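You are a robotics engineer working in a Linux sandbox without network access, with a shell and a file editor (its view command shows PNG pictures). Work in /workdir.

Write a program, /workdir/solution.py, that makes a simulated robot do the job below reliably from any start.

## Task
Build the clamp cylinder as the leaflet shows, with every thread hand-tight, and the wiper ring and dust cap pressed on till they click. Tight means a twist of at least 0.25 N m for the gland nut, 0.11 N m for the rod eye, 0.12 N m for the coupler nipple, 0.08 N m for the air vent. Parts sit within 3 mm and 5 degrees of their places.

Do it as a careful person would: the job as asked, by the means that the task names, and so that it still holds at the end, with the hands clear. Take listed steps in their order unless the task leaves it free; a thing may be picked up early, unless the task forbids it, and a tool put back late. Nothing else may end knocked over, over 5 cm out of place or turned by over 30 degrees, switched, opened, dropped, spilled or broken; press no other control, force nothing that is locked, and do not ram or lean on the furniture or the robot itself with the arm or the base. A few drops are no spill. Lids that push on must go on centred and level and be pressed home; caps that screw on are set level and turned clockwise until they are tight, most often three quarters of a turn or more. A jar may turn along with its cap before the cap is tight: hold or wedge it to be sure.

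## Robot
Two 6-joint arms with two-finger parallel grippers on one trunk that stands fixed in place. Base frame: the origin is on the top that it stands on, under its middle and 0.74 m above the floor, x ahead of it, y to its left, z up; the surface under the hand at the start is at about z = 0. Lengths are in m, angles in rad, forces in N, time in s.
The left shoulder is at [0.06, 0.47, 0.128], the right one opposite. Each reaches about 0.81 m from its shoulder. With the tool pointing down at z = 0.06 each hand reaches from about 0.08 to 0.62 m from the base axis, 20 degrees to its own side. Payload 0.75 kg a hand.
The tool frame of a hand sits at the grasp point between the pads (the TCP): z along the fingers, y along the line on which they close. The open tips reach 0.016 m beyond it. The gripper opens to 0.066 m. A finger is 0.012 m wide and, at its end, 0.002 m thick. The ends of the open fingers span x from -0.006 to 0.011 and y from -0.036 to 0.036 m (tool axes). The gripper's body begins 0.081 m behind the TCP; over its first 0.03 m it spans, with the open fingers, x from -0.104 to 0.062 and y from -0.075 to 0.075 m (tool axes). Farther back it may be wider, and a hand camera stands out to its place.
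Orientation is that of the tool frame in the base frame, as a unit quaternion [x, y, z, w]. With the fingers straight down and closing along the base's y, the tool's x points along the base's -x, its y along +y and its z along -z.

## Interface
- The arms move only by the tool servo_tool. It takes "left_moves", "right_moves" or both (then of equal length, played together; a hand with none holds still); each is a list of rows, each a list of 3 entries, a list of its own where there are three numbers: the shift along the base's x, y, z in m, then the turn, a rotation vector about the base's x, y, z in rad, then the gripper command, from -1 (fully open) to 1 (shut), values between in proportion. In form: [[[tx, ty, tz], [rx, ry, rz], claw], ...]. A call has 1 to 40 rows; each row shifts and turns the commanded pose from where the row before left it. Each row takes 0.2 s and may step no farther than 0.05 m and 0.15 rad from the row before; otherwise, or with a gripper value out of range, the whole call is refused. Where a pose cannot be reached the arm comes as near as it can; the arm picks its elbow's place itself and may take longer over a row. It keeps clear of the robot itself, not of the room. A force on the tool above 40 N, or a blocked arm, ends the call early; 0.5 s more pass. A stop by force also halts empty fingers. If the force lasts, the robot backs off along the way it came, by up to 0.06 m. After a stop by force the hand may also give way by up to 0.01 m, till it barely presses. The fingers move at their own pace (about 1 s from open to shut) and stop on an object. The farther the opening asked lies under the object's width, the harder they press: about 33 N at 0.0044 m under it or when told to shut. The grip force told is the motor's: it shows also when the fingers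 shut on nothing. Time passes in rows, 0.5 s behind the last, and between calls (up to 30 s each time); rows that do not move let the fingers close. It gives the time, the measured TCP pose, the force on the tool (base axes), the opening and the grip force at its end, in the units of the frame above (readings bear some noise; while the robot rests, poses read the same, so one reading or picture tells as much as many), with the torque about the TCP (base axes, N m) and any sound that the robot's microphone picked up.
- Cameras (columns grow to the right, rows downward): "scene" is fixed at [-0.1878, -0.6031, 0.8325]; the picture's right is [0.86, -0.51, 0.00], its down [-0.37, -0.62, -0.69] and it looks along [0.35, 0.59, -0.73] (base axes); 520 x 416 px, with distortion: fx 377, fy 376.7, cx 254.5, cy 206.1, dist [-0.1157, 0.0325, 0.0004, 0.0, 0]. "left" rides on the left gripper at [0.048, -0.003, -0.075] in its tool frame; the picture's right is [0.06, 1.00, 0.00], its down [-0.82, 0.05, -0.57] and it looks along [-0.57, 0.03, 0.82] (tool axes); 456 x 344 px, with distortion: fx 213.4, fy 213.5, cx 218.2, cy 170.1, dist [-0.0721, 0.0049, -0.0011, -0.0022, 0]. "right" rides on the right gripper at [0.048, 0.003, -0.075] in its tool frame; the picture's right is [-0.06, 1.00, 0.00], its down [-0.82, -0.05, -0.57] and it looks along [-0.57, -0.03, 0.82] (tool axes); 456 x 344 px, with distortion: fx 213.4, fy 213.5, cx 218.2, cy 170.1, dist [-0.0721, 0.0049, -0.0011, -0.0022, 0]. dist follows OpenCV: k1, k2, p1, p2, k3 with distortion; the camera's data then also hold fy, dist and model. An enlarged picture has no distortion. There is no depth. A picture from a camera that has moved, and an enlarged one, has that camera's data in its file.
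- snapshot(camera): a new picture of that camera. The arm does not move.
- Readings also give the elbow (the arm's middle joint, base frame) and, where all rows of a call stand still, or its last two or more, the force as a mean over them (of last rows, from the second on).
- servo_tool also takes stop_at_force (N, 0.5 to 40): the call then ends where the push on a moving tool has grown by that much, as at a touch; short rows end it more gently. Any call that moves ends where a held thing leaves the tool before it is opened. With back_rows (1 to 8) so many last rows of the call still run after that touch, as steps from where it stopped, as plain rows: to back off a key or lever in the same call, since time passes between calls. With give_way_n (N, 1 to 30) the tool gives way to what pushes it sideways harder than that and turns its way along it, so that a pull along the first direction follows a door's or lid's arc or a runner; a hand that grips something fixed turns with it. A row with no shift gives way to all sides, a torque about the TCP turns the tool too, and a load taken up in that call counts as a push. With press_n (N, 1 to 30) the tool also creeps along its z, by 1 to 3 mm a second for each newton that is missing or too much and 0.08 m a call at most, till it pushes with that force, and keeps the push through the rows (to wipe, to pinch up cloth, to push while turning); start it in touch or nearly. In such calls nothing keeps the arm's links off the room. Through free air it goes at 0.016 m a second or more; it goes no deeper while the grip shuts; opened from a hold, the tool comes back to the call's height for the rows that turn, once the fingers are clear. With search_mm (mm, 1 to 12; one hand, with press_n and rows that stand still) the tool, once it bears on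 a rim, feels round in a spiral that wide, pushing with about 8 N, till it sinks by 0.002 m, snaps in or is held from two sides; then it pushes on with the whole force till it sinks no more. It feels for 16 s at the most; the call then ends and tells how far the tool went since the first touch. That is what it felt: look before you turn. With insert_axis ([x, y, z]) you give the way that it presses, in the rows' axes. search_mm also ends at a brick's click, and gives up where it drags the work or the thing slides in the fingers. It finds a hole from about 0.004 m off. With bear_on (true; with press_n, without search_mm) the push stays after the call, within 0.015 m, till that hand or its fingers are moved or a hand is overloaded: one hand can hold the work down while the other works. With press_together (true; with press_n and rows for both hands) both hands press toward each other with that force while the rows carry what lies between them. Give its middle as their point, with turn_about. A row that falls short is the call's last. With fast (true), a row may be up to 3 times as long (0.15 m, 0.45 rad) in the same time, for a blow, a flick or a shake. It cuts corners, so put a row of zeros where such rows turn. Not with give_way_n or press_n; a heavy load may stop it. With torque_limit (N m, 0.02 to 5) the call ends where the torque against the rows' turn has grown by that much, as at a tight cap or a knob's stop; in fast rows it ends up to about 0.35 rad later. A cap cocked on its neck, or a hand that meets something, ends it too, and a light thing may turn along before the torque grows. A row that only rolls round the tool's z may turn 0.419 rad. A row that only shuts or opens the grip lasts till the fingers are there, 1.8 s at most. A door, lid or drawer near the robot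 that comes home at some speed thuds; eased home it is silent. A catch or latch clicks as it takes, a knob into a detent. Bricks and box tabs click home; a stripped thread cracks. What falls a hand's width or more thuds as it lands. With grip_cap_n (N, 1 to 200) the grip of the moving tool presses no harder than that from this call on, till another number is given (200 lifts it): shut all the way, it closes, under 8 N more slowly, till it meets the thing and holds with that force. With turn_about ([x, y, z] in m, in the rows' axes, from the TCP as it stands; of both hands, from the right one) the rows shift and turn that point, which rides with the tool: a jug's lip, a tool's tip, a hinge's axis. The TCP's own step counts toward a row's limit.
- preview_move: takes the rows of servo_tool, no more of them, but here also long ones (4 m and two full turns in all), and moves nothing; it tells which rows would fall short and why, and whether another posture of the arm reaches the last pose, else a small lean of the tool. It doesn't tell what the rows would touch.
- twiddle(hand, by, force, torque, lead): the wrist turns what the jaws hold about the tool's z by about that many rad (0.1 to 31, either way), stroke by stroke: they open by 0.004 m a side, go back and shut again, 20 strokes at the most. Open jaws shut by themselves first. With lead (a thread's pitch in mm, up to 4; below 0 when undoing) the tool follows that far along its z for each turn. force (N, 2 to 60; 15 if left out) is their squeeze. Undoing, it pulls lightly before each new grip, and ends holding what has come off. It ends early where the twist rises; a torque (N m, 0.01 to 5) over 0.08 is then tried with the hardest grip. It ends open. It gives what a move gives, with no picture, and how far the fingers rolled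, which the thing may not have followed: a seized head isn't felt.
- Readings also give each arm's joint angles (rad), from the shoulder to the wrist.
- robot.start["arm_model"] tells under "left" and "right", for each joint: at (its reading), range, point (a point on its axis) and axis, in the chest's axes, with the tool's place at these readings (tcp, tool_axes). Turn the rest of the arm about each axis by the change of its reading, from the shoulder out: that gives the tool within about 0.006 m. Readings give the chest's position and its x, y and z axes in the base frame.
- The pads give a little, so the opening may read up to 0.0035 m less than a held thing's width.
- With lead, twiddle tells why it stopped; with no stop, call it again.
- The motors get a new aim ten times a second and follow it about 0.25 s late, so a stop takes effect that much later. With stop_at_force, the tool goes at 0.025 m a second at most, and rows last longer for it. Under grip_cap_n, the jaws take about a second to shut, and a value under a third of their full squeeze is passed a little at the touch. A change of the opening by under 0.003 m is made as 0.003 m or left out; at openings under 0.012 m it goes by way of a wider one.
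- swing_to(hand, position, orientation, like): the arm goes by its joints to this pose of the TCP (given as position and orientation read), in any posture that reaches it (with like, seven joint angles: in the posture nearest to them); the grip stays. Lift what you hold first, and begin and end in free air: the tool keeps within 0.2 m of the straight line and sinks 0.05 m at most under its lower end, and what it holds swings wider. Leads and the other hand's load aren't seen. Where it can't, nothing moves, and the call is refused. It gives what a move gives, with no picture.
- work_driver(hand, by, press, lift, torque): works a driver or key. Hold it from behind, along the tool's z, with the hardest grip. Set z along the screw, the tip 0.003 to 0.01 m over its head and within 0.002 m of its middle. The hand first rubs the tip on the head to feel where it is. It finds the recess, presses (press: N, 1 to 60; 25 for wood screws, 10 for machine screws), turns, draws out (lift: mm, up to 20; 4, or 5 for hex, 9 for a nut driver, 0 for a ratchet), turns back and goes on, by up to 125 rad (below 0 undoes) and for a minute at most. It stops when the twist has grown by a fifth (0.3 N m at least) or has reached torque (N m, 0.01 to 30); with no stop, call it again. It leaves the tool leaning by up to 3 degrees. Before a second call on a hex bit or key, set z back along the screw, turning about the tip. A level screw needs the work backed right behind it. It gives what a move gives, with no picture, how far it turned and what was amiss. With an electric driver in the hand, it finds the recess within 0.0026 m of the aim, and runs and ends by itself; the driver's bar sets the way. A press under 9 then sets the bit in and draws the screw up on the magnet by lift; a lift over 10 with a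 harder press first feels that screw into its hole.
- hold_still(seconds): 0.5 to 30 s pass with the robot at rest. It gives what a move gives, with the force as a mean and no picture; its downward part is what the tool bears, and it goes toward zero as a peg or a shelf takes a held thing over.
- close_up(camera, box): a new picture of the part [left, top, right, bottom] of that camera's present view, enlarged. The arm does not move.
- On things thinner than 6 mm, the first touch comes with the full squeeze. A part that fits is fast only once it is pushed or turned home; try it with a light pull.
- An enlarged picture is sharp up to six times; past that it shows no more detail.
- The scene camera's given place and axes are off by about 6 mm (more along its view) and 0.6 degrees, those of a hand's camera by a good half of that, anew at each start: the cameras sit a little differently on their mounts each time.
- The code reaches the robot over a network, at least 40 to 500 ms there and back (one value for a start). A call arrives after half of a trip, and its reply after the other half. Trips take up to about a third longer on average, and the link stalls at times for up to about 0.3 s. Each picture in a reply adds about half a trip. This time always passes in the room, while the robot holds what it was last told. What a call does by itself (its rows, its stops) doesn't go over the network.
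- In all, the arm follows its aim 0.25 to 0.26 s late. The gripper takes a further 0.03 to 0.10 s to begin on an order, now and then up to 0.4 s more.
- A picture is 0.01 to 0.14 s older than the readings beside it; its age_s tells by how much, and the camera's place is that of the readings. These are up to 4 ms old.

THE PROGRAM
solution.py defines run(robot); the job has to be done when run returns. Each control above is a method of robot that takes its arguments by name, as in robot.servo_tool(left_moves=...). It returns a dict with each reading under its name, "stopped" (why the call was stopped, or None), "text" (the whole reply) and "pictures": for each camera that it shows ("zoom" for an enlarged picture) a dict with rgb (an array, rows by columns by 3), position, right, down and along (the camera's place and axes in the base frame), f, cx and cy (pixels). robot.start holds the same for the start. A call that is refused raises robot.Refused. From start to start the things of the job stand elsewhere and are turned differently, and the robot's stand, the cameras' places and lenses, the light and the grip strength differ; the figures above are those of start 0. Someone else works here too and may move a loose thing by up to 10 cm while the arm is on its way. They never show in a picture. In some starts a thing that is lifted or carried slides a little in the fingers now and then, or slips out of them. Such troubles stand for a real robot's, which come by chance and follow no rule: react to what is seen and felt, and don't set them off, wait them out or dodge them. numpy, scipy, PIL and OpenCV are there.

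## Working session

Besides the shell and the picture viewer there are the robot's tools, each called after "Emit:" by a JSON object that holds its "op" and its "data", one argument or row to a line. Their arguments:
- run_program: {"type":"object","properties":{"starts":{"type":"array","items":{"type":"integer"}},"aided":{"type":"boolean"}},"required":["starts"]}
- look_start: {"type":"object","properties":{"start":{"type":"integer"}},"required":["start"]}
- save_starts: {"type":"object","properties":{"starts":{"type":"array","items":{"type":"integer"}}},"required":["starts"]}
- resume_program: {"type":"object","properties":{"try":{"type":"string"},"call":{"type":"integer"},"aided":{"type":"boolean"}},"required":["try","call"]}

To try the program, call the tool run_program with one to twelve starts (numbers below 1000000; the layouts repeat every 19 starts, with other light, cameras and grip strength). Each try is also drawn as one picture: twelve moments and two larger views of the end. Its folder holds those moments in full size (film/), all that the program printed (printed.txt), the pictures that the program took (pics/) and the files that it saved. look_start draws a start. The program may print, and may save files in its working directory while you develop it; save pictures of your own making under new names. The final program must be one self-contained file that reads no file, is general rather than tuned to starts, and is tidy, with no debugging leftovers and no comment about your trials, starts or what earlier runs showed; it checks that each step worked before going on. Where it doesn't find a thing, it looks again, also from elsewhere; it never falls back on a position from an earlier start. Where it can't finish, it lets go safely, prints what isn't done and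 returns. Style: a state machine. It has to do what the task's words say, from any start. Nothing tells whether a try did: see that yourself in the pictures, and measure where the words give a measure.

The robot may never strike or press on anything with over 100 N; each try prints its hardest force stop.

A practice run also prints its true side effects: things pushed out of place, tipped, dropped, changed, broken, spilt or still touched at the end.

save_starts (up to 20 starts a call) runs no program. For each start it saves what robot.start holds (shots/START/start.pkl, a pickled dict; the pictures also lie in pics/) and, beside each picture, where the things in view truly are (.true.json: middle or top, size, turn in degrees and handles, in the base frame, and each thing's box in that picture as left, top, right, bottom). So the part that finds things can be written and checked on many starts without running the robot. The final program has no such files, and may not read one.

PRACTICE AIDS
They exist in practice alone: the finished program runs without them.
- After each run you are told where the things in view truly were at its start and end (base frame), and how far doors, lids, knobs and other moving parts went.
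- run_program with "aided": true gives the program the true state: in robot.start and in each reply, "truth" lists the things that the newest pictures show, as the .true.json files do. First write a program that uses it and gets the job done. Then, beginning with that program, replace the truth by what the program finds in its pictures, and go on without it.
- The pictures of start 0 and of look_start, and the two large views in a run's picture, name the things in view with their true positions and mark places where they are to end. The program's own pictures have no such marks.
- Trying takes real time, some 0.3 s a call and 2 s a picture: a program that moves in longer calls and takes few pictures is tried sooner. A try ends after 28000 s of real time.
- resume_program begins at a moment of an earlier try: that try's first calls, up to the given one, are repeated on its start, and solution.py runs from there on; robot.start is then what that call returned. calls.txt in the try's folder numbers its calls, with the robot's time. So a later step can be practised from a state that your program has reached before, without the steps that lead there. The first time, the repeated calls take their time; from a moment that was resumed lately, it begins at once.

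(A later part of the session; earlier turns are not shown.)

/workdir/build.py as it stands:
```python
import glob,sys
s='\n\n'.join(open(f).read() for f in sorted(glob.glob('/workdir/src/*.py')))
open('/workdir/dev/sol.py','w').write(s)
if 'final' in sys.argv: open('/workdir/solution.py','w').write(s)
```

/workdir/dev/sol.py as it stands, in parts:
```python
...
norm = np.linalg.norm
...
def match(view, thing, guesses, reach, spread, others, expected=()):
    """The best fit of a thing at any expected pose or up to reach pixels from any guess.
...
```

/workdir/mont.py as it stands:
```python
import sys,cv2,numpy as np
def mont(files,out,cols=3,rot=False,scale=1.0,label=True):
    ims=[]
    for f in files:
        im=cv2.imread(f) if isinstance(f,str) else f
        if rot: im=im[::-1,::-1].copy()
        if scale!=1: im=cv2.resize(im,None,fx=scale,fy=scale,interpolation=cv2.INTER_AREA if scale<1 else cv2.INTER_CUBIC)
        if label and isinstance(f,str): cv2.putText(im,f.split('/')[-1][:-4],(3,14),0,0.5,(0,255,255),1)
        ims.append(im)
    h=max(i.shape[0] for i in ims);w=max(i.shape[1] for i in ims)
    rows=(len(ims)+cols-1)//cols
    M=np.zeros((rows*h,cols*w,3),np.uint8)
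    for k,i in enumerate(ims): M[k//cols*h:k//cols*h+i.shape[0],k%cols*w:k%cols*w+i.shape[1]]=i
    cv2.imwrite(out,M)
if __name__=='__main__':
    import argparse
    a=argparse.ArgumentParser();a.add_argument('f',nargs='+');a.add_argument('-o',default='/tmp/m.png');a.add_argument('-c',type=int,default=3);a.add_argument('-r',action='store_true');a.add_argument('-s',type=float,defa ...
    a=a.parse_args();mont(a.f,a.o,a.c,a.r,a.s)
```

Emit:
{"op": "run_program", "data": {
  "starts": [2001,2002,2003,2004,2005,2006,2007,2008,2009,2010]
}}

```text
start 2001: the program ran to its end; ended at 1355 s after 824 calls; force stops 0; side effects: none; picture: runs/061_start2001/film.png
truly, at the start (base frame, m): cylinder body middle [0.274, -0.076, 0.056], turned 122.0 degrees; piston rod middle [0.043, 0.328, 0.08], turned -54.0 degrees; stop tube middle [0.085, 0.16, 0.015], turned 82.0 degrees; return spring middle [0.153, 0.185, 0.027], turned -119.0 degrees; guide bush middle [0.23, 0.213, 0.011], turned 89.0 degrees; rod seal middle [0.15, 0.071, 0.004], turned -134.0 degrees; coupler nipple middle [0.137, -0.262, 0.012], turned -179.0 degrees; air vent middle [0.132, 0.013, 0.009], turned -70.0 degrees; dust cap middle [0.073, -0.156, 0.011], turned -160.0 degrees; gland nut middle [0.193, -0.345, 0.02], turned 13.0 degrees; wiper ring middle [0.005, -0.276, 0.006], turned 90.0 degrees; rod eye middle [0.258, -0.244, 0.011], turned 11.0 degrees; fitting holder middle [0.099, -0.258, 0.01], turned -90.0 degrees; leaflet middle [0.478, 0.107, 0.133], turned -88.0 degrees
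truly, at the end (base frame, m): cylinder body middle [0.269, -0.08, 0.056], turned 119.0 degrees; piston rod middle [0.275, -0.09, 0.104], turned -37.0 degrees; stop tube middle [0.275, -0.09, 0.059], turned -42.0 degrees; return spring middle [0.276, -0.09, 0.071], turned 22.0 degrees; rod seal middle [0.275, -0.09, 0.124], turned 78.0 degrees; coupler nipple middle [0.239, -0.025, 0.063], turned 117.0 degrees; air vent middle [0.304, -0.142, 0.095], turned 162.0 degrees; dust cap middle [0.239, -0.025, 0.076], turned 172.0 degrees; gland nut middle [0.275, -0.09, 0.119], turned -172.0 degrees; wiper ring middle [0.275, -0.09, 0.139], turned 44.0 degrees; rod eye middle [0.275, -0.09, 0.195], turned -61.0 degrees; fitting holder middle [0.097, -0.258, 0.01], turned -91.0 degrees
pick: the dust cap is not where it was
The cylinder is built.

start 2002: the program ran to its end; ended at 1367 s after 861 calls; force stops 0; side effects: none; picture: runs/061_start2002/film.png
truly, at the start (base frame, m): cylinder body middle [0.186, -0.061, 0.056], turned -104.0 degrees; piston rod middle [0.272, 0.357, 0.08], turned 119.0 degrees; stop tube middle [0.16, 0.339, 0.015], turned 101.0 degrees; return spring middle [0.1, 0.261, 0.027], turned 24.0 degrees; guide bush middle [0.265, 0.161, 0.011], turned 42.0 degrees; rod seal middle [0.134, 0.094, 0.004], turned -10.0 degrees; coupler nipple middle [0.252, -0.191, 0.011], turned -166.0 degrees; air vent middle [0.214, -0.216, 0.009], turned 73.0 degrees; dust cap middle [0.085, -0.055, 0.011], turned -147.0 degrees; gland nut middle [0.292, -0.079, 0.02], turned -81.0 degrees; wiper ring middle [0.131, -0.334, 0.006], turned -141.0 degrees; rod eye middle [0.004, -0.151, 0.011], turned -95.0 degrees; leaflet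 middle [0.498, 0.169, 0.133], turned -94.0 degrees; fitting holder middle [0.1, -0.225, 0.01], turned -90.0 degrees
truly, at the end (base frame, m): cylinder body middle [0.182, -0.067, 0.056], turned -105.0 degrees; piston rod middle [0.185, -0.057, 0.104], turned -103.0 degrees; return spring middle [0.186, -0.058, 0.071], turned 47.0 degrees; rod seal middle [0.185, -0.057, 0.124], turned -173.0 degrees; coupler nipple middle [0.167, -0.128, 0.063], turned 118.0 degrees; air vent middle [0.2, 0.002, 0.095], turned 118.0 degrees; dust cap middle [0.167, -0.128, 0.076], turned 109.0 degrees; gland nut middle [0.185, -0.056, 0.119], turned 135.0 degrees; wiper ring middle [0.185, -0.056, 0.139], turned -123.0 degrees; rod eye middle [0.185, -0.057, 0.195], turned 75.0 degrees; leaflet middle [0.498, 0.169, 0.133], turned -94.0 degrees; fitting holder middle [0.1, -0.225, 0.01], turned -90.0 degrees
The cylinder is built.

start 2003: the program ran to its end; ended at 1396 s after 755 calls; force stops 0; side effects: none; picture: runs/061_start2003/film.png
truly, at the start (base frame, m): cylinder body middle [0.072, 0.209, 0.056], turned -118.0 degrees; piston rod middle [0.185, 0.173, 0.08], turned 6.0 degrees; stop tube middle [0.363, 0.08, 0.015], turned 110.0 degrees; return spring middle [0.289, 0.327, 0.027], turned 108.0 degrees; guide bush middle [0.201, 0.289, 0.011], turned -7.0 degrees; rod seal middle [0.252, 0.126, 0.004], turned 21.0 degrees; coupler nipple middle [0.292, -0.177, 0.011], turned 103.0 degrees; air vent middle [0.239, -0.22, 0.009], turned -103.0 degrees; dust cap middle [0.159, 0.05, 0.011], turned -138.0 degrees; gland nut middle [0.165, -0.05, 0.02], turned -95.0 degrees; wiper ring middle [0.362, -0.179, 0.006], turned -91.0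 degrees; rod eye middle [0.035, -0.144, 0.011], turned 164.0 degrees; leaflet middle [0.463, 0.33, 0.133], turned -91.0 degrees
truly, at the end (base frame, m): cylinder body middle [0.071, 0.214, 0.056], turned -119.0 degrees; piston rod middle [0.077, 0.224, 0.104], turned -41.0 degrees; air vent middle [0.106, 0.277, 0.095], turned 30.0 degrees; dust cap middle [0.041, 0.159, 0.076], turned -156.0 degrees; gland nut middle [0.077, 0.224, 0.119], turned 43.0 degrees; wiper ring middle [0.077, 0.224, 0.139], turned -75.0 degrees; rod eye middle [0.077, 0.224, 0.195], turned 60.0 degrees; leaflet middle [0.463, 0.33, 0.133], turned -91.0 degrees
The cylinder is built.

start 2004: the program ran to its end; ended at 1430 s after 882 calls; force stops 0; side effects: none; picture: runs/061_start2004/film.png
truly, at the start (base frame, m): cylinder body middle [0.252, 0.004, 0.056], turned 139.0 degrees; piston rod middle [0.253, 0.194, 0.08], turned -160.0 degrees; stop tube middle [0.31, 0.168, 0.015], turned -113.0 degrees; return spring middle [0.221, 0.441, 0.027], turned 87.0 degrees; guide bush middle [0.162, 0.14, 0.011], turned 156.0 degrees; rod seal middle [0.363, 0.127, 0.004], turned 114.0 degrees; coupler nipple middle [0.042, -0.081, 0.011], turned 0.0 degrees; air vent middle [0.163, -0.313, 0.009], turned -154.0 degrees; dust cap middle [0.267, -0.279, 0.011], turned 172.0 degrees; gland nut middle [0.317, -0.153, 0.02], turned -37.0 degrees; wiper ring middle [0.262, -0.367, 0.006], turned 65.0 degrees; rod eye middle [0.335, -0.276, 0.011], turned -19.0 degrees; leaflet middle [0.503, 0.3, 0.133], turned -90.0 degrees; fitting holder middle [0.1, -0.175, 0.01], turned -90.0 degrees
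truly, at the end (base frame, m): cylinder body middle [0.25, -0.003, 0.056], turned 134.0 degrees; piston rod middle [0.258, -0.011, 0.104], turned -28.0 degrees; stop tube middle [0.258, -0.012, 0.059], turned -96.0 degrees; return spring middle [0.257, -0.013, 0.071], turned 21.0 degrees; guide bush middle [0.258, -0.012, 0.109], turned 29.0 degrees; coupler nipple middle [0.207, 0.042, 0.063], turned 102.0 degrees; air vent middle [0.299, -0.055, 0.095], turned 101.0 degrees; dust cap middle [0.207, 0.042, 0.076], turned -125.0 degrees; gland nut middle [0.258, -0.011, 0.119], turned 113.0 degrees; wiper ring middle [0.258, -0.011, 0.139], turned 113.0 degrees; rod eye middle [0.258, -0.011, 0.195], turned 135.0 degrees; leaflet middle [0.503, 0.3, 0.133], turned -90.0 degrees
pick: the air vent is not where it was
The cylinder is built.

start 2005: the program ran to its end; ended at 1564 s after 961 calls; force stops 0; side effects: none; picture: runs/061_start2005/film.png
truly, at the start (base frame, m): cylinder body middle [0.217, 0.006, 0.056], turned -90.0 degrees; piston rod middle [0.222, 0.146, 0.08], turned 176.0 degrees; stop tube middle [0.087, 0.164, 0.015], turned 129.0 degrees; return spring middle [0.172, 0.371, 0.027], turned 107.0 degrees; guide bush middle [0.299, -0.05, 0.011], turned 89.0 degrees; rod seal middle [0.121, -0.048, 0.004], turned 141.0 degrees; coupler nipple middle [0.096, -0.103, 0.011], turned 107.0 degrees; air vent middle [0.273, -0.387, 0.009], turned 112.0 degrees; dust cap middle [0.317, -0.176, 0.011], turned -98.0 degrees; gland nut middle [0.13, -0.338, 0.02], turned 80.0 degrees; wiper ring middle [0.226, -0.198, 0.006], turned 82.0 degrees; rod eye middle [0.233, -0.125, 0.011], turned -57.0 degrees; leaflet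 middle [0.453, 0.107, 0.133], turned -95.0 degrees; fitting holder middle [0.1, -0.225, 0.01], turned -90.0 degrees
truly, at the end (base frame, m): cylinder body middle [0.219, 0.002, 0.056], turned -92.0 degrees; piston rod middle [0.22, 0.014, 0.104], turned -18.0 degrees; stop tube middle [0.219, 0.014, 0.059], turned -43.0 degrees; return spring middle [0.219, 0.016, 0.071], turned -91.0 degrees; guide bush middle [0.219, 0.014, 0.109], turned 57.0 degrees; rod seal middle [0.22, 0.014, 0.124], turned -80.0 degrees; coupler nipple middle [0.217, -0.06, 0.063], turned 117.0 degrees; air vent middle [0.221, 0.074, 0.095], turned 34.0 degrees; dust cap middle [0.217, -0.06, 0.076], turned -100.0 degrees; gland nut middle [0.219, 0.014, 0.119], turned 147.0 degrees; wiper ring middle [0.219, 0.014, 0.139], turned 112.0 degrees; rod eye middle [0.22, 0.014, 0.195], turned -91.0 degrees; fitting holder middle [0.1, -0.225, 0.01], turned -90.0 degrees; leaflet middle [0.453, 0.107, 0.133], turned -95.0 degrees
The cylinder is built.

start 2006: the program ran to its end; ended at 1034 s after 580 calls; force stops 9, the hardest at 44 N; side effects: none; picture: runs/061_start2006/film.png
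truly, at the start (base frame, m): cylinder body middle [0.086, -0.115, 0.056], turned 11.0 degrees; piston rod middle [0.201, 0.15, 0.08], turned 157.0 degrees; stop tube middle [-0.034, 0.263, 0.015], turned -55.0 degrees; return spring middle [0.279, 0.207, 0.027], turned -59.0 degrees; guide bush middle [-0.007, 0.153, 0.011], turned 108.0 degrees; rod seal middle [0.113, 0.236, 0.004], turned 63.0 degrees; coupler nipple middle [0.251, -0.124, 0.011], turned -59.0 degrees; air vent middle [0.014, -0.344, 0.009], turned 100.0 degrees; dust cap middle [0.083, -0.346, 0.011], turned 6.0 degrees; gland nut middle [0.142, -0.218, 0.02], turned 11.0 degrees; wiper ring middle [0.101, 0.06, 0.006], turned -119.0 degrees; rod eye middle [0.322, -0.173, 0.011], turned 91.0 degrees; leaflet middle [0.449, 0.12, 0.133], turned -86.0 degrees
truly, at the end (base frame, m): cylinder body middle [0.082, -0.111, 0.056], turned 7.0 degrees; piston rod middle [0.075, -0.053, 0.075], turned 171.0 degrees; stop tube middle [-0.034, 0.263, 0.015], turned -55.0 degrees; return spring middle [0.279, 0.207, 0.027], turned -59.0 degrees; guide bush middle [-0.007, 0.153, 0.011], turned 108.0 degrees; rod seal middle [0.113, 0.236, 0.004], turned 63.0 degrees; coupler nipple middle [0.144, -0.103, 0.063], turned 179.0 degrees; air vent middle [0.011, -0.12, 0.095], turned -53.0 degrees; dust cap middle [0.144, -0.103, 0.078], turned 27.0 degrees; gland nut middle [0.142, -0.218, 0.02], turned 11.0 degrees; wiper ring middle [0.101, 0.06, 0.006], turned -119.0 degrees; rod eye middle [0.322, -0.173, 0.011], turned 91.0 degrees; leaflet middle [0.449, 0.12, 0.133], turned -86.0 degrees
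check: the piston rod is not in its place
pick: stopped in row 6 (left hand): the force on the tool passed its limit at 40 N (the readings are from after the stop); the commanded pose is now the measured one
pick: stopped in row 5 (left hand): the force on the tool passed its limit at 40 N (the readings are from after the stop); the commanded pose is now the measured one
pick: stopped in row 5 (left hand): the force on the tool passed its limit at 44 N (the readings are from after the stop); the commanded pose is now the measured one
pick: stopped in row 4 (left hand): the force on the tool passed its limit at 40 N (the readings are from after the stop); the commanded pose is now the measured one
pick: stopped in row 5 (left hand): the force on the tool passed its limit at 40 N (the readings are from after the stop); the commanded pose is now the measured one
pick: stopped in row 20 (left hand): the force on the tool passed its limit at 40 N (the readings are from after the stop); the commanded pose is now the measured one
pick: stopped in row 6 (left hand): the force on the tool passed its limit at 43 N (the readings are from after the stop); the commanded pose is now the measured one
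pick: stopped in row 7 (left hand): the force on the tool passed its limit at 40 N (the readings are from after the stop); the commanded pose is now the measured one
pick: stopped in row 5 (left hand): the force on the tool passed its limit at 40 N (the readings are from after the stop); the commanded pose is now the measured one
Not done: piston rod, stop tube, return spring, guide bush, rod seal, gland nut, wiper ring, rod eye

start 2007: the program ran to its end; ended at 1312 s after 795 calls; force stops 0; side effects: none; picture: runs/061_start2007/film.png
truly, at the start (base frame, m): cylinder body middle [0.128, -0.014, 0.056], turned -97.0 degrees; piston rod middle [0.282, -0.133, 0.08], turned 56.0 degrees; stop tube middle [0.318, 0.03, 0.015], turned -104.0 degrees; return spring middle [0.145, 0.223, 0.027], turned -163.0 degrees; guide bush middle [0.056, 0.257, 0.011], turned 128.0 degrees; rod seal middle [0.247, 0.088, 0.004], turned -54.0 degrees; coupler nipple middle [0.038, -0.087, 0.011], turned 79.0 degrees; air vent middle [0.143, -0.192, 0.009], turned 30.0 degrees; dust cap middle [-0.046, -0.316, 0.011], turned -22.0 degrees; gland nut middle [0.232, 0.011, 0.02], turned -53.0 degrees; wiper ring middle [0.282, -0.233, 0.006], turned -9.0 degrees; rod eye middle [-0.045, -0.238, 0.011], turned 103.0 degrees; leaflet middle [0.461, 0.135, 0.133], turned -90.0 degrees; fitting holder middle [0.05, -0.275, 0.01], turned -90.0 degrees
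truly, at the end (base frame, m): cylinder body middle [0.126, -0.023, 0.056], turned -97.0 degrees; piston rod middle [0.128, -0.012, 0.104], turned -90.0 degrees; return spring middle [0.128, -0.011, 0.071], turned 167.0 degrees; guide bush middle [0.128, -0.012, 0.109], turned 146.0 degrees; coupler nipple middle [0.119, -0.085, 0.063], turned 0.0 degrees; air vent middle [0.135, 0.048, 0.095], turned -6.0 degrees; dust cap middle [0.119, -0.085, 0.076], turned -65.0 degrees; gland nut middle [0.128, -0.012, 0.119], turned 119.0 degrees; wiper ring middle [0.128, -0.012, 0.139], turned 22.0 degrees; rod eye middle [0.128, -0.012, 0.195], turned -98.0 degrees; leaflet middle [0.461, 0.135, 0.133], turned -90.0 degrees; fitting holder middle [0.05, -0.275, 0.01], turned -90.0 degrees
The cylinder is built.

start 2008: the program ran to its end; ended at 1424 s after 845 calls; force stops 0; side effects: none; picture: runs/061_start2008/film.png
truly, at the start (base frame, m): cylinder body middle [0.213, -0.006, 0.056], turned 180.0 degrees; piston rod middle [0.277, 0.096, 0.08], turned 48.0 degrees; stop tube middle [0.2, 0.459, 0.015], turned 110.0 degrees; guide bush middle [0.001, 0.095, 0.011], turned -156.0 degrees; rod seal middle [0.199, 0.193, 0.004], turned -24.0 degrees; coupler nipple middle [0.077, 0.158, 0.011], turned 133.0 degrees; air vent middle [0.254, -0.271, 0.009], turned -154.0 degrees; dust cap middle [0.302, -0.263, 0.011], turned -76.0 degrees; gland nut middle [0.162, -0.136, 0.02], turned 151.0 degrees; wiper ring middle [0.19, -0.23, 0.006], turned 4.0 degrees; rod eye middle [0.128, -0.234, 0.011], turned 98.0 degrees; leaflet middle [0.438, 0.255, 0.133], turned -96.0 degrees; fitting holder middle [0.05, -0.175, 0.01], turned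 -90.0 degrees
truly, at the end (base frame, m): cylinder body middle [0.213, -0.007, 0.056], turned 177.0 degrees; piston rod middle [0.225, -0.008, 0.104], turned 78.0 degrees; stop tube middle [0.225, -0.009, 0.059], turned -163.0 degrees; return spring middle [0.225, -0.009, 0.071], turned -35.0 degrees; guide bush middle [0.224, -0.008, 0.109], turned -130.0 degrees; rod seal middle [0.225, -0.008, 0.124], turned 113.0 degrees; coupler nipple middle [0.15, -0.004, 0.063], turned -151.0 degrees; air vent middle [0.284, -0.011, 0.095], turned 149.0 degrees; dust cap middle [0.15, -0.004, 0.076], turned -54.0 degrees; gland nut middle [0.224, -0.008, 0.119], turned -71.0 degrees; wiper ring middle [0.224, -0.008, 0.139], turned 61.0 degrees; rod eye middle [0.225, -0.008, 0.195], turned -3.0 degrees; leaflet middle [0.438, 0.255, 0.133], turned -96.0 degrees
pick: stopped in row 7 (right hand): the held thing left the tool; the commanded pose is now the measured one
regrip: the hand cannot get at the rod eye
The cylinder is built.

start 2009: the program ran to its end; ended at 1356 s after 816 calls; force stops 0; side effects: none; picture: runs/061_start2009/film.png
truly, at the start (base frame, m): cylinder body middle [0.272, 0.081, 0.056], turned 158.0 degrees; piston rod middle [0.297, -0.066, 0.08], turned 75.0 degrees; stop tube middle [0.178, 0.282, 0.015], turned 148.0 degrees; return spring middle [0.316, 0.212, 0.027], turned 153.0 degrees; guide bush middle [0.119, 0.187, 0.011], turned -7.0 degrees; rod seal middle [0.164, 0.354, 0.004], turned 88.0 degrees; coupler nipple middle [0.008, -0.275, 0.011], turned -107.0 degrees; air vent middle [0.088, -0.08, 0.009], turned 7.0 degrees; dust cap middle [0.133, -0.067, 0.011], turned 21.0 degrees; gland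 nut middle [0.246, -0.206, 0.02], turned 146.0 degrees; wiper ring middle [0.14, 0.001, 0.006], turned -73.0 degrees; rod eye middle [0.219, -0.311, 0.011], turned -75.0 degrees; leaflet middle [0.51, 0.231, 0.133], turned -94.0 degrees; fitting holder middle [0.1, -0.225, 0.01], turned -90.0 degrees
truly, at the end (base frame, m): cylinder body middle [0.272, 0.082, 0.056], turned 157.0 degrees; piston rod middle [0.283, 0.077, 0.104], turned 93.0 degrees; stop tube middle [0.283, 0.078, 0.059], turned 7.0 degrees; return spring middle [0.283, 0.077, 0.071], turned 6.0 degrees; guide bush middle [0.282, 0.078, 0.109], turned 5.0 degrees; rod seal middle [0.283, 0.077, 0.124], turned -65.0 degrees; coupler nipple middle [0.215, 0.106, 0.063], turned -75.0 degrees; air vent middle [0.338, 0.054, 0.095], turned 105.0 degrees; dust cap middle [0.215, 0.106, 0.076], turned 36.0 degrees; gland nut middle [0.283, 0.077, 0.119], turned 13.0 degrees; wiper ring middle [0.283, 0.077, 0.139], turned -43.0 degrees; rod eye middle [0.283, 0.077, 0.195], turned 157.0 degrees; leaflet middle [0.51, 0.231, 0.133], turned -94.0 degrees; fitting holder middle [0.1, -0.225, 0.01], turned -90.0 degrees
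The cylinder is built.

start 2010: the program ran to its end; ended at 1450 s after 892 calls; force stops 0; side effects: none; picture: runs/061_start2010/film.png
truly, at the start (base frame, m): cylinder body middle [0.255, -0.035, 0.056], turned -158.0 degrees; piston rod middle [0.115, 0.022, 0.08], turned 133.0 degrees; stop tube middle [0.142, 0.358, 0.015], turned 16.0 degrees; return spring middle [0.091, 0.275, 0.027], turned 54.0 degrees; guide bush middle [0.25, 0.284, 0.011], turned 13.0 degrees; rod seal middle [0.007, 0.193, 0.004], turned -66.0 degrees; coupler nipple middle [0.284, -0.276, 0.011], turned -150.0 degrees; air vent middle [0.113, -0.05, 0.009], turned 156.0 degrees; dust cap middle [0.017, -0.259, 0.011], turned -166.0 degrees; gland nut middle [0.352, -0.265, 0.02], turned -15.0 degrees; wiper ring middle [0.17, -0.289, 0.006], turned -153.0 degrees; rod eye middle [0.354, -0.414, 0.011], turned 63.0 degrees; leaflet middle [0.494, 0.232, 0.133], turned -89.0 degrees; fitting holder middle [0.1, -0.225, 0.01], turned -90.0 degrees
truly, at the end (base frame, m): cylinder body middle [0.256, -0.041, 0.056], turned -162.0 degrees; piston rod middle [0.267, -0.037, 0.104], turned 92.0 degrees; return spring middle [0.268, -0.036, 0.071], turned -106.0 degrees; rod seal middle [0.267, -0.037, 0.124], turned -178.0 degrees; coupler nipple middle [0.196, -0.06, 0.063], turned 44.0 degrees; air vent middle [0.323, -0.018, 0.095], turned 101.0 degrees; dust cap middle [0.196, -0.06, 0.076], turned 150.0 degrees; gland nut middle [0.267, -0.037, 0.119], turned 165.0 degrees; wiper ring middle [0.267, -0.037, 0.139], turned -96.0 degrees; rod eye middle [0.267, -0.037, 0.195], turned 19.0 degrees; leaflet middle [0.494, 0.232, 0.133], turned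 -89.0 degrees; fitting holder middle [0.1, -0.225, 0.01], turned -90.0 degrees
The cylinder is built.
```

```bash
cd /workdir; python3 build.py final; n=$(grep -n "== choose piston rod" runs/061_start2006/dbg.txt | head -1 | cut -d: -f1); tail -n +$n runs/061_start2006/dbg.txt | head -110 | sed -E 's/ +/ /g' | cut -c1-170
```

```text
== choose piston rod call 417 t719 [203.7 150.1 0. ] tilt 0.0
 plan left yaw 5.24 lean 0 turn 0.0 ease 0.99 gap 37.4 mounts False cpu 0.8
== pick piston rod call 417 t719 [203.7 150.1 0. ] tilt 0.0
 418 t726 servo r 17 [ 300.3 -468.7 311.1] F 0 1 -4 Tz -0.08 roll 0.035 gap 31.6 0 
 419 t729 servo l 15 [203.5 144.6 183.9] F 1 -1 2 Tz -0.07 roll 0.063 gap 37.1 0 
 zoom 420 piston rod q1.00 e0.73 n294 [203.7 149.8 80.7] [ 0. -0.2 0.9 0.9 -0.2 -0.1]
 421 t732 servo l 9 [202.9 144.4 121.5] F 0 -1 2 Tz -0.11 roll 0.086 gap 37.1 0 
 422 t733 servo l 2 [202.7 144.9 110.3] F 1 -1 3 Tz -0.1 roll 0.086 gap 37.1 0 
 423 t734 servo l 1 [202.9 146.2 104.8] F 2 -0 1 Tz -0.04 roll 0.099 gap 37.1 0 
 settled True [ 0.3 -0.6 4.7 0.4 2.2 -2.8] -> [ 0.5 0.7 -0.8 1. -1.6 8.6] in 1
 424 t735 servo l 2 {'grip_cap_n': 200} [202.9 146.1 104. ] F 0 -0 -0 Tz -0.06 roll 0.099 gap 17.4 29 
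 425 t737 servo l 7 [201.4 149.7 134.5] F 0 0 -8 Tz -0.04 roll 0.099 gap 17.4 29 
 426 t739 servo l 4 [202.1 148.4 145.2] F -1 -1 -8 Tz 0.04 roll 0.099 gap 17.4 29 
 427 HELD piston rod True e [0.61, 0.55, 0.56, 0.46] n [145, 142] [ 1.4 -0.1 103.5] axis [ 7. 5.9 -1000. ] change [-1.1 0.4 -0.9 1.4 -9.4 0. ]
== set_down piston rod call 427 t739 [203.2 154.1 42.1] tilt 0.8
 428 t742 servo l 6 [195. 35.9 133.1] F 1 4 -4 Tz 0.0 roll 0.185 gap 17.4 29 
 429 HELD piston rod True e [0.64, 0.55] n [145, 141] [ 1.9 -0. 103.1] axis [ 5.2 5.9 -1000. ] change [ 0.4 0. -0.4 0. 1.8 0. ]
 430 t744 servo l 3 [196.3 33.7 117.4] F -1 -2 -2 Tz 0.09 roll 0.185 gap 17.4 29 
 431 t744 servo l 2 [197.7 34.9 106.2] F 0 -1 -3 Tz 0.08 roll 0.18 gap 17.4 30 
 settled True [ 0.9 -0.2 -0.1 -2.2 -1. -1.3] -> [ 0.9 -0.2 -0.1 -2.2 -1. -1.3] in 0
 432 t746 servo l 1 [197.6 35. 104. ] F -0 -2 -0 Tz 0.08 roll 0.18 gap 17.4 29 
 433 t746 servo l 1 [197.6 35. 104. ] F 1 -3 7 Tz 0.09 roll 0.18 gap 17.4 29 
 434 t748 servo l 1 [198. 34.4 104. ] F -0 -2 9 Tz 0.09 roll 0.178 gap 17.4 29 
 435 t748 servo l 2 [199. 33.8 103.5] F -1 -1 1 Tz 0.02 roll 0.178 gap 33.6 0 
 436 t752 servo l 12 [198.5 35.4 173.4] F -0 0 -3 Tz 0.06 roll 0.175 gap 33.6 0 
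 zoom 437 piston rod q0.99 e0.71 n275 [201.3 39.3 80.3] [ 0.4 0. 0.5 -2.5 -4.1 0.3]
== choose piston rod call 437 t752 [201.6 39. 0. ] tilt 0.0
 plan right yaw 1.31 lean 0 turn 0.0 ease 0.34 gap 38.0 mounts True cpu 0.2
== pick piston rod call 437 t752 [201.6 39. 0. ] tilt 0.0
 438 t757 servo l 18 [316.8 466. 313.7] F 4 -0 3 Tz 0.01 roll -0.021 gap 33.6 0 
 439 t762 servo r 22 [204.8 30.7 189.6] F 2 7 3 Tz 0.0 roll 0.023 gap 38.6 0 
 zoom 440 piston rod q1.13 e0.77 n282 [200.3 39.9 79.6] [-0.9 1.2 -0.2 3.3 -5.6 0.2]
 441 t765 servo r 9 [205.7 35.1 118.5] F 1 2 2 Tz 0.07 roll 0.031 gap 38.6 0 
 442 t766 servo r 2 [203.2 31.4 98.9] F 3 12 1 Tz -0.03 roll 0.031 gap 38.6 0 
 443 t767 servo r 1 [202.4 31.6 102.4] F 4 12 0 Tz 0.07 roll 0.033 gap 38.6 0 
 settled True [ 0.3 -1.3 -5.5 -18.7 2.2 1.3] -> [-0.5 -1.1 -1.8 -3.6 2.1 -1. ] in 1
 444 t768 servo r 2 {'grip_cap_n': 200} [202.2 32. 102.4] F 2 4 -1 Tz 0.01 roll 0.037 gap 17.4 29 
 445 t770 servo r 7 [201.3 32.2 138.3] F -0 -4 0 Tz 0.02 roll 0.031 gap 17.7 29 
 446 HELD piston rod True e [0.38, 0.41, 0.39, 0.38, 0.33, 0.45, 0.34, 0.37, 0.34, 0.18, 0.09, 0.43, 0.1, 0.05, 0.12] n [149, 144] [ 4.4 0.2 110.2] axis [ -13. -1.9 -999.
== insert piston rod call 446 t770 [198.6 36.5 29.8] tilt 1.1
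 447 t775 servo r 12 [ 79.8 -116.5 236.8] F 1 8 -1 Tz 0.03 roll -0.012 gap 17.7 29 
 448 HELD piston rod True e [0.09, 0.12, 0.11, 0.15, 0.05, 0.15, 0.14, 0.05, 0.09, 0.19, 0.22, 0.09, 0.16, 0.22, 0.2, 0.28, 0.19, 0.12, 0.16, 0.28, 0.17, 0.05, 0.2, 0.2, 
 zoom 449 cylinder body q1.06 e0.72 n594 [ 86.5 -112.3 56.5] [-0.8 0.5 -0.1 -1.2 -5.5 2.9]
 450 t779 servo r 4 [ 76.4 -118.6 234.6] F 0 -5 -6 Tz 0.03 roll -0.005 gap 17.7 29 
 451 t780 servo r 1 [ 74.7 -116.4 232.4] F 0 -6 -6 Tz -0.02 roll -0.005 gap 17.4 29 
 lower to 116.0 True [ -1.6 0.2 116.4]
 452 t781 servo r 1 [ 74.8 -115.8 231.9] F 0 -5 -7 Tz -0.08 roll -0.009 gap 17.4 29 
 453 t782 servo r 1 [ 74.7 -115.8 232. ] F -0 -2 -5 Tz 0.02 roll -0.009 gap 17.4 29 
 454 t783 servo r 1 [ 74.8 -115.7 231.8] F -0 6 -0 Tz 0.02 roll -0.002 gap 17.4 29 
 455 t784 servo r 1 [ 76.7 -116.1 228.8] F 0 8 -2 Tz -0.05 roll -0.002 gap 17.4 29 
 456 t784 servo r 1 [ 77.7 -116.2 229.6] F 0 4 -5 Tz -0.06 roll -0.007 gap 17.4 29 
 457 t785 servo r 1 [ 77.6 -116.3 230.9] F 0 3 -9 Tz 0.02 roll -0.007 gap 17.4 29 
 458 t786 servo r 1 [ 77.4 -117.1 232.3] F 1 2 -7 Tz 0.01 roll -0.007 gap 17.4 29 
 459 t787 servo r 1 [ 77.1 -117.2 233.2] F 1 -0 -9 Tz 0.05 roll -0.005 gap 17.4 29 
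 settled True [-1.9 -0.1 0.4 0.2 -1.7 5.4] -> [ 0.6 -0.7 1.3 -3.1 0.1 -2.2] in 8
 460 t788 servo r 3 [ 77.1 -115.6 224.4] F 1 9 -1 Tz 0.03 roll -0.003 gap 17.4 29 
 461 t789 servo r 1 [ 77.3 -116.2 222.4] F 0 6 -3 Tz -0.02 roll -0.003 gap 17.4 29 
 lower to 107.0 True [ 0.7 0.6 106.5]
 462 t791 servo r 4 [ 76.5 -115.9 209.8] F 2 7 -2 Tz -0.06 roll -0.012 gap 17.4 29 
 463 t792 servo r 4 [ 75. -116.4 198. ] F 1 5 -1 Tz 0.06 roll -0.007 gap 17.4 29 
 464 t794 servo r 4 [ 75.4 -116.8 185.3] F 0 6 -0 Tz 0.01 roll 0.003 gap 17.4 29 
 465 t795 servo r 4 [ 75.9 -115.4 175.7] F -1 4 3 Tz -0.06 roll 0.0 gap 17.4 29 
 466 t797 servo r 4 [ 75.4 -115.4 162.9] F -1 6 6 Tz -0.05 roll -0.002 gap 17.7 29 
 467 t798 servo r 4 [ 75.3 -118.1 151. ] F 0 6 8 Tz -0.07 roll -0.003 gap 17.7 29 
 468 t799 servo r 3 [ 75.6 -116.3 142.8] F -0 3 12 Tz 0.06 roll -0.003 gap 17.7 29 
 469 t800 servo r 1 [ 75.9 -117.1 141.2] F -2 4 11 Tz 0.03 roll -0.003 gap 17.7 30 
 lower to 25.0 True [-0.6 -0.2 25.3]
== fasten piston rod call 469 t800 [ 75.4 -114.7 25.3] tilt 0.1
== let_go piston rod call 469 t800 [ 75.4 -114.7 25.3] tilt 0.1
 470 t801 servo r 2 [ 75.9 -119.3 135.9] F -1 2 1 Tz 0.05 roll -0.002 gap 26.4 0 
 471 t803 servo r 7 [ 75.9 -120. 166. ] F -0 1 -4 Tz -0.04 roll -0.003 gap 26.4 0 
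== check piston rod call 471 t803 [ 75.9 -114.3 25.3] tilt 0.1
 zoom 472 cylinder body q1.03 e0.70 n288 [ 86.6 -112.6 56.1] [-0.4 0. -0.4 -2.4 -3.5 1.9]
 474 MOUNTED piston rod False e [0.13, 0.12, 0.06, 0.12, 0.05, 0.08, 0.11, 0.09, 0.13, 0.09, 0.11, 0.06, 0.16, 0.15, 0.21, 0.09, 0.11, 0.11, 0.19, 0.11, 0.08, 0.14, 0.31,
!! TROUBLE check the piston rod is not in its place
== recover piston rod call 474 t803 
 475 t807 servo r 2 [ 76.4 -120.2 166.5] F -1 -0 -3 Tz 0.01 roll -0.003 gap 42.6 0 
 476 t809 servo r 6 [ 76.5 -118.3 196.8] F 0 1 -3 Tz 0.01 roll -0.003 gap 42.6 0 
== choose piston rod call 476 t809 
 477 t812 servo r 11 [ 130.5 -207.9 311. ] F 0 5 4 Tz -0.08 roll -1.009 gap 42.6 0 
 479 t817 servo r 16 [ 152.2 -132. 308.8] F -2 -6 -4 Tz -0.05 roll -2.587 gap 42.6 0 
 zoom 481 piston rod q0.56 e0.21 n160 [ 10.8 -37.3 14.7] 
 zoom 481 stop tube q0.47 e0.28 n149 [ 77.9 -15. 15. ] [-1.5 0.3 -0. 0.5 2. -0.2]
 zoom 481 wiper ring q0.50 e0.26 n189 [ 70.5 -17.2 6.1] [-6.3 -3.6 0.1 -0.5 1.1 0. ]
 zoom 481 rod eye q0.64 e0.30 n249 [ 68. -12.5 11. ] 
 482 t828 servo r 40 [ 154.2 -128.7 308.4] F 2 4 4 Tz 0.07 roll 1.819 gap 42.6 0 
 483 t829 servo r 2 [ 154. -128.3 308.3] F 1 4 2 Tz 0.11 roll 1.983 gap 42.6 0 
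 zoom 485 piston rod q0.02 e0.05 n64 [ 96.6 -232.5 14.5] 
 zoom 485 stop tube - 
 zoom 486 piston rod q0.55 e0.21 n215 [ 57.3 -79.6 14.5] 
 zoom 486 stop tube q0.44 e0.25 n146 [ 78.9 -11.8 15. ] [ 8.6 20.7 -0. -0.3 -0.1 0. ]
 zoom 486 gland nut q0.30 e0.12 n346 [ 68. -21. 19.7] [-3.2 12.4 0.2 -1. 2. 0. ]
 487 t836 servo r 16 [ 304.7 -468.7 310.1] F 4 0 3 Tz -0.07 roll 0.042 gap 42.6 0 
 488 t842 servo l 22 [168.2 46.8 309.6] F -4 8 -6 Tz 0.12 roll -1.122 gap 33.6 0 
 zoom 490 piston rod q0.54 e0.27 n143 [-106.3 174.7 14.3] 
 zoom 490 gland nut q0.11 e0.03 n129 [-126.9 26.3 19.5] [ -3.4 -80.7 0. -0.3 0.2 -0. ]
 zoom 491 piston rod q0.77 e0.40 n208 [ 52.7 -83.7 14.4] 
 zoom 491 stop tube q0.27 e0.14 n140 [ 72.8 -19.5 15. ] [ 3.7 14.4 0. -0.1 -0.2 -0. ]
 492 t849 servo l 17 [170.3 40.2 308.6] F 2 -7 3 Tz 0.06 roll -2.585 gap 33.6 0 
 494 t853 servo l 13 [169.3 43.4 311.6] F -4 7 -5 Tz -0.03 roll -1.607 gap 33.6 0 
 zoom 496 piston rod q0.75 e0.38 n217 [ 47.4 -80.7 14.1] 
 zoom 496 rod eye q0.65 e0.33 n82 [ 67.9 -30.2 10.9] 
 497 t863 servo l 27 [313.6 465.9 309.8] F 4 -1 4 Tz -0.11 roll -0.033 gap 33.6 0 
 498 t867 servo r 16 [174. -54.2 312.1] F -4 -9 -6 Tz -0.01 roll 1.6 gap 42.6 0 
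 zoom 500 piston rod q0.70 e0.32 n217 [ 59. -79.9 14.7] 
 zoom 500 stop tube q0.58 e0.38 n73 [ 79.4 -18.3 15. ] [ 9.1 15.5 0. -4.6 2.3 0.2]
 501 t876 servo r 29 [ 308.8 -220.1 303.7] F 3 5 4 Tz -0.04 roll -1.922 gap 42.6 0 
 503 t879 servo r 7 [ 365.8 -168.7 307.3] F -5 -5 -4 Tz -0.07 roll -2.519 gap 42.6 0 
 505 t883 servo r 10 [ 240.7 -164. 304.7] F 3 5 2 Tz 0.07 roll -1.452 gap 42.6 0 
 507 t886 servo r 6 [173.8 -57.9 311.8] F -2 -9 -6 Tz 0.05 roll -1.019 gap 42.6 0 
```

View /workdir/runs/061_start2006/film.png

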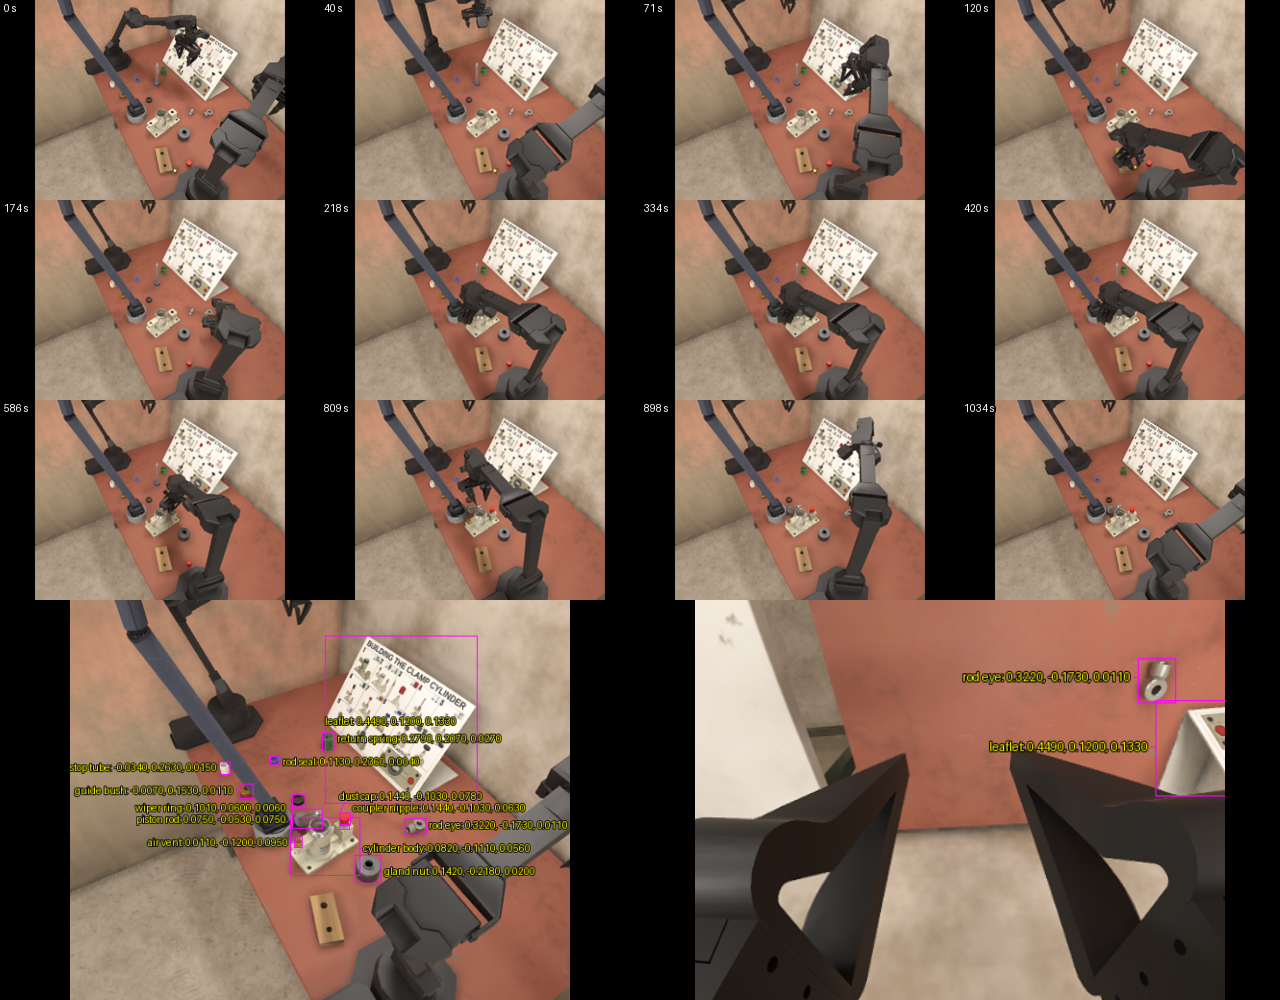

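```bash
cd /workdir/runs/061_start2006; ls v_04[2-7]*; grep -E "^ +44[68] HELD" dbg.txt | sed -E 's/ +/ /g' | rev | cut -c1-260 | rev; python3 /workdir/mont.py v_0427* v_0440* v_0446* v_0448* v_0449* v_0474* -c 3 -s 1 -o /tmp/a.png
```

```text
v_0420_piston_rod.png
v_0427_held_piston_rod.png
v_0429_held_piston_rod.png
v_0437_piston_rod.png
v_0440_piston_rod.png
v_0446_held_piston_rod.png
v_0448_held_piston_rod.png
v_0449_cylinder_body.png
v_0472_cylinder_body.png
v_0474_mounted_piston_rod.pngbash: rev: command not found
bash: rev: command not found
```

View /tmp/a.png

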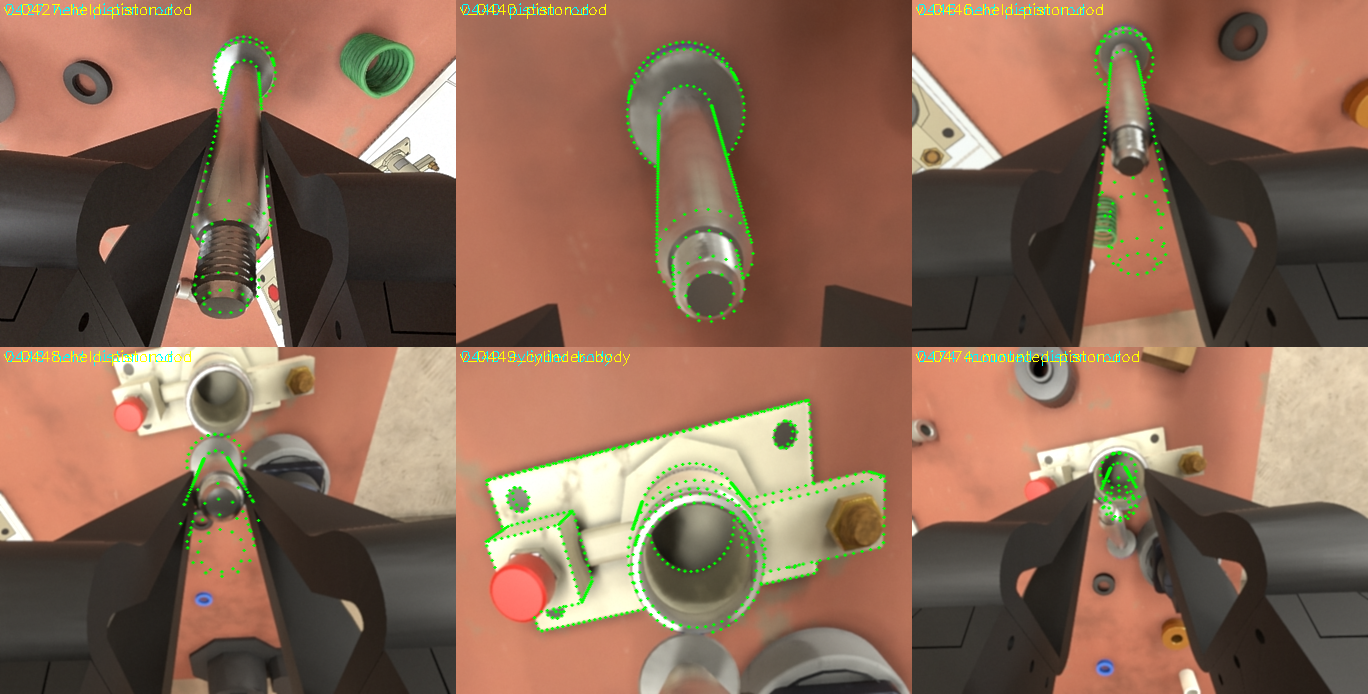

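```bash
cd /workdir; cat > dev/t50.py <<'E'
import re,glob,numpy as np,collections
D=collections.defaultdict(list)
for f in sorted(glob.glob('/workdir/runs/0[4-6]*/dbg.txt')):
    if int(f.split('/')[3][:3])<44: continue
    for l in open(f):
        m=re.match(r' +(\d+) HELD (.*?) (True|False) e \[(.*?)\] n \[(.*?)\] \[(.*?)\] axis \[(.*?)\] change \[(.*?)\]',l)
        if m:
            e=[float(x) for x in m[4].split(',')];ax=np.array(m[7].split(),float);c=np.array(m[8].split(),float)
            D[m[2],'up' if ax[2]<-900 else 'oth'].append((max(e),len(e),c,f.split('/')[3],m[1]))
for k,v in sorted(D.items()):
    s=np.array([x[0] for x in v]);print(k,len(v),np.percentile(s,[0,2,10,50,90]).round(2))
    for x in v:
        if np.linalg.norm(x[2][:3])>6 or np.linalg.norm(x[2][3:5])>250 or x[0]<.62*np.median(s): print('     ',x[3],x[4],x[0],x[1],x[2].round())
E
python3 dev/t50.py; ls runs/0[4-6]*/fits.pkl | wc -l; ls runs/0[4-6]*/log.pkl | wc -l
```

```text
('air vent', 'oth') 222 [0.41 0.49 0.56 0.69 0.76]
      049_start44 113 0.41 18 [  0.  -0.  -0. -14.  -1.  13.]
      061_start2001 83 0.54 9 [  0.  -0.   4. 524.  12. -21.]
      061_start2008 62 0.7 2 [   1.   -0.    1.  344.    0. -404.]
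('air vent', 'up') 110 [0.42 0.56 0.61 0.66 0.7 ]
      049_start43 123 0.68 2 [ 0.  1.  6.  0. 85.  8.]
      049_start46 119 0.45 17 [  8.   0.  -1. -13. 281.   4.]
('coupler nipple', 'oth') 195 [0.12 0.39 0.48 0.68 0.8 ]
      049_start44 205 0.41 18 [  0.   1.  -2.   9. -11.  -1.]
      049_start45 380 0.17 36 [0. 0. 0. 0. 0. 0.]
      049_start45 382 0.12 36 [0. 0. 0. 0. 0. 0.]
      052_start75 292 0.21 72 [0. 0. 0. 0. 0. 0.]
      052_start75 294 0.19 72 [0. 0. 0. 0. 0. 0.]
      060_start118 170 0.42 72 [ 1.  1. -1.  2.  6.  2.]
('coupler nipple', 'up') 96 [0.58 0.61 0.64 0.68 0.73]
('dust cap', 'oth') 14 [0.61 0.61 0.63 0.76 0.87]
('dust cap', 'up') 138 [0.64 0.67 0.74 0.83 0.88]
('gland nut', 'oth') 23 [0.45 0.51 0.61 0.8  0.86]
      053_start93 1041 0.45 20 [   3.   -1.   -1.   -9. -244.  -17.]
('gland nut', 'up') 119 [0.58 0.59 0.63 0.68 0.74]
('guide bush', 'up') 126 [0.68 0.7  0.72 0.81 0.86]
('piston rod', 'oth') 11 [0.3  0.32 0.4  0.74 0.85]
      054_start92 583 0.62 14 [  17.   -1.   -9.    0. -256.   23.]
      054_start92 602 0.3 36 [ 20.   0.  22.  -0. 300.  -2.]
      054_start92 604 0.4 18 [-4. -0.  4.  1.  3.  3.]
('piston rod', 'up') 130 [0.32 0.48 0.58 0.65 0.73]
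      053_start95 648 0.51 11 [ 4.  0.  5. -3.  2.  0.]
      061_start2006 446 0.45 15 [ 3.  0.  6. -3. 16.  0.]
      061_start2006 448 0.32 36 [ -33.    0.    1.   -3. -317.   -6.]
('return spring', 'oth') 11 [0.31 0.31 0.32 0.71 0.78]
      049_start45 957 0.32 36 [-1.  1.  4.  7.  2. 30.]
      049_start45 959 0.31 36 [-0. -1.  2. -2. -0. -9.]
('return spring', 'up') 131 [0.58 0.6  0.62 0.67 0.72]
('rod eye', 'oth') 127 [0.48 0.55 0.59 0.7  0.77]
('rod eye', 'up') 87 [0.16 0.23 0.62 0.68 0.73]
      046_start0 861 0.16 36 [0. 0. 0. 0. 0. 0.]
      046_start0 863 0.22 34 [0. 0. 0. 0. 0. 0.]
      046_start0 970 0.24 29 [0. 0. 0. 0. 0. 0.]
      046_start0 972 0.23 29 [0. 0. 0. 0. 0. 0.]
('rod seal', 'up') 124 [0.6  0.64 0.69 0.76 0.81]
('stop tube', 'oth') 8 [0.6  0.61 0.66 0.85 0.9 ]
('stop tube', 'up') 128 [0.63 0.64 0.71 0.79 0.87]
('wiper ring', 'oth') 10 [0.66 0.66 0.67 0.82 0.9 ]
('wiper ring', 'up') 110 [0.71 0.74 0.77 0.85 0.91]
65
44
```

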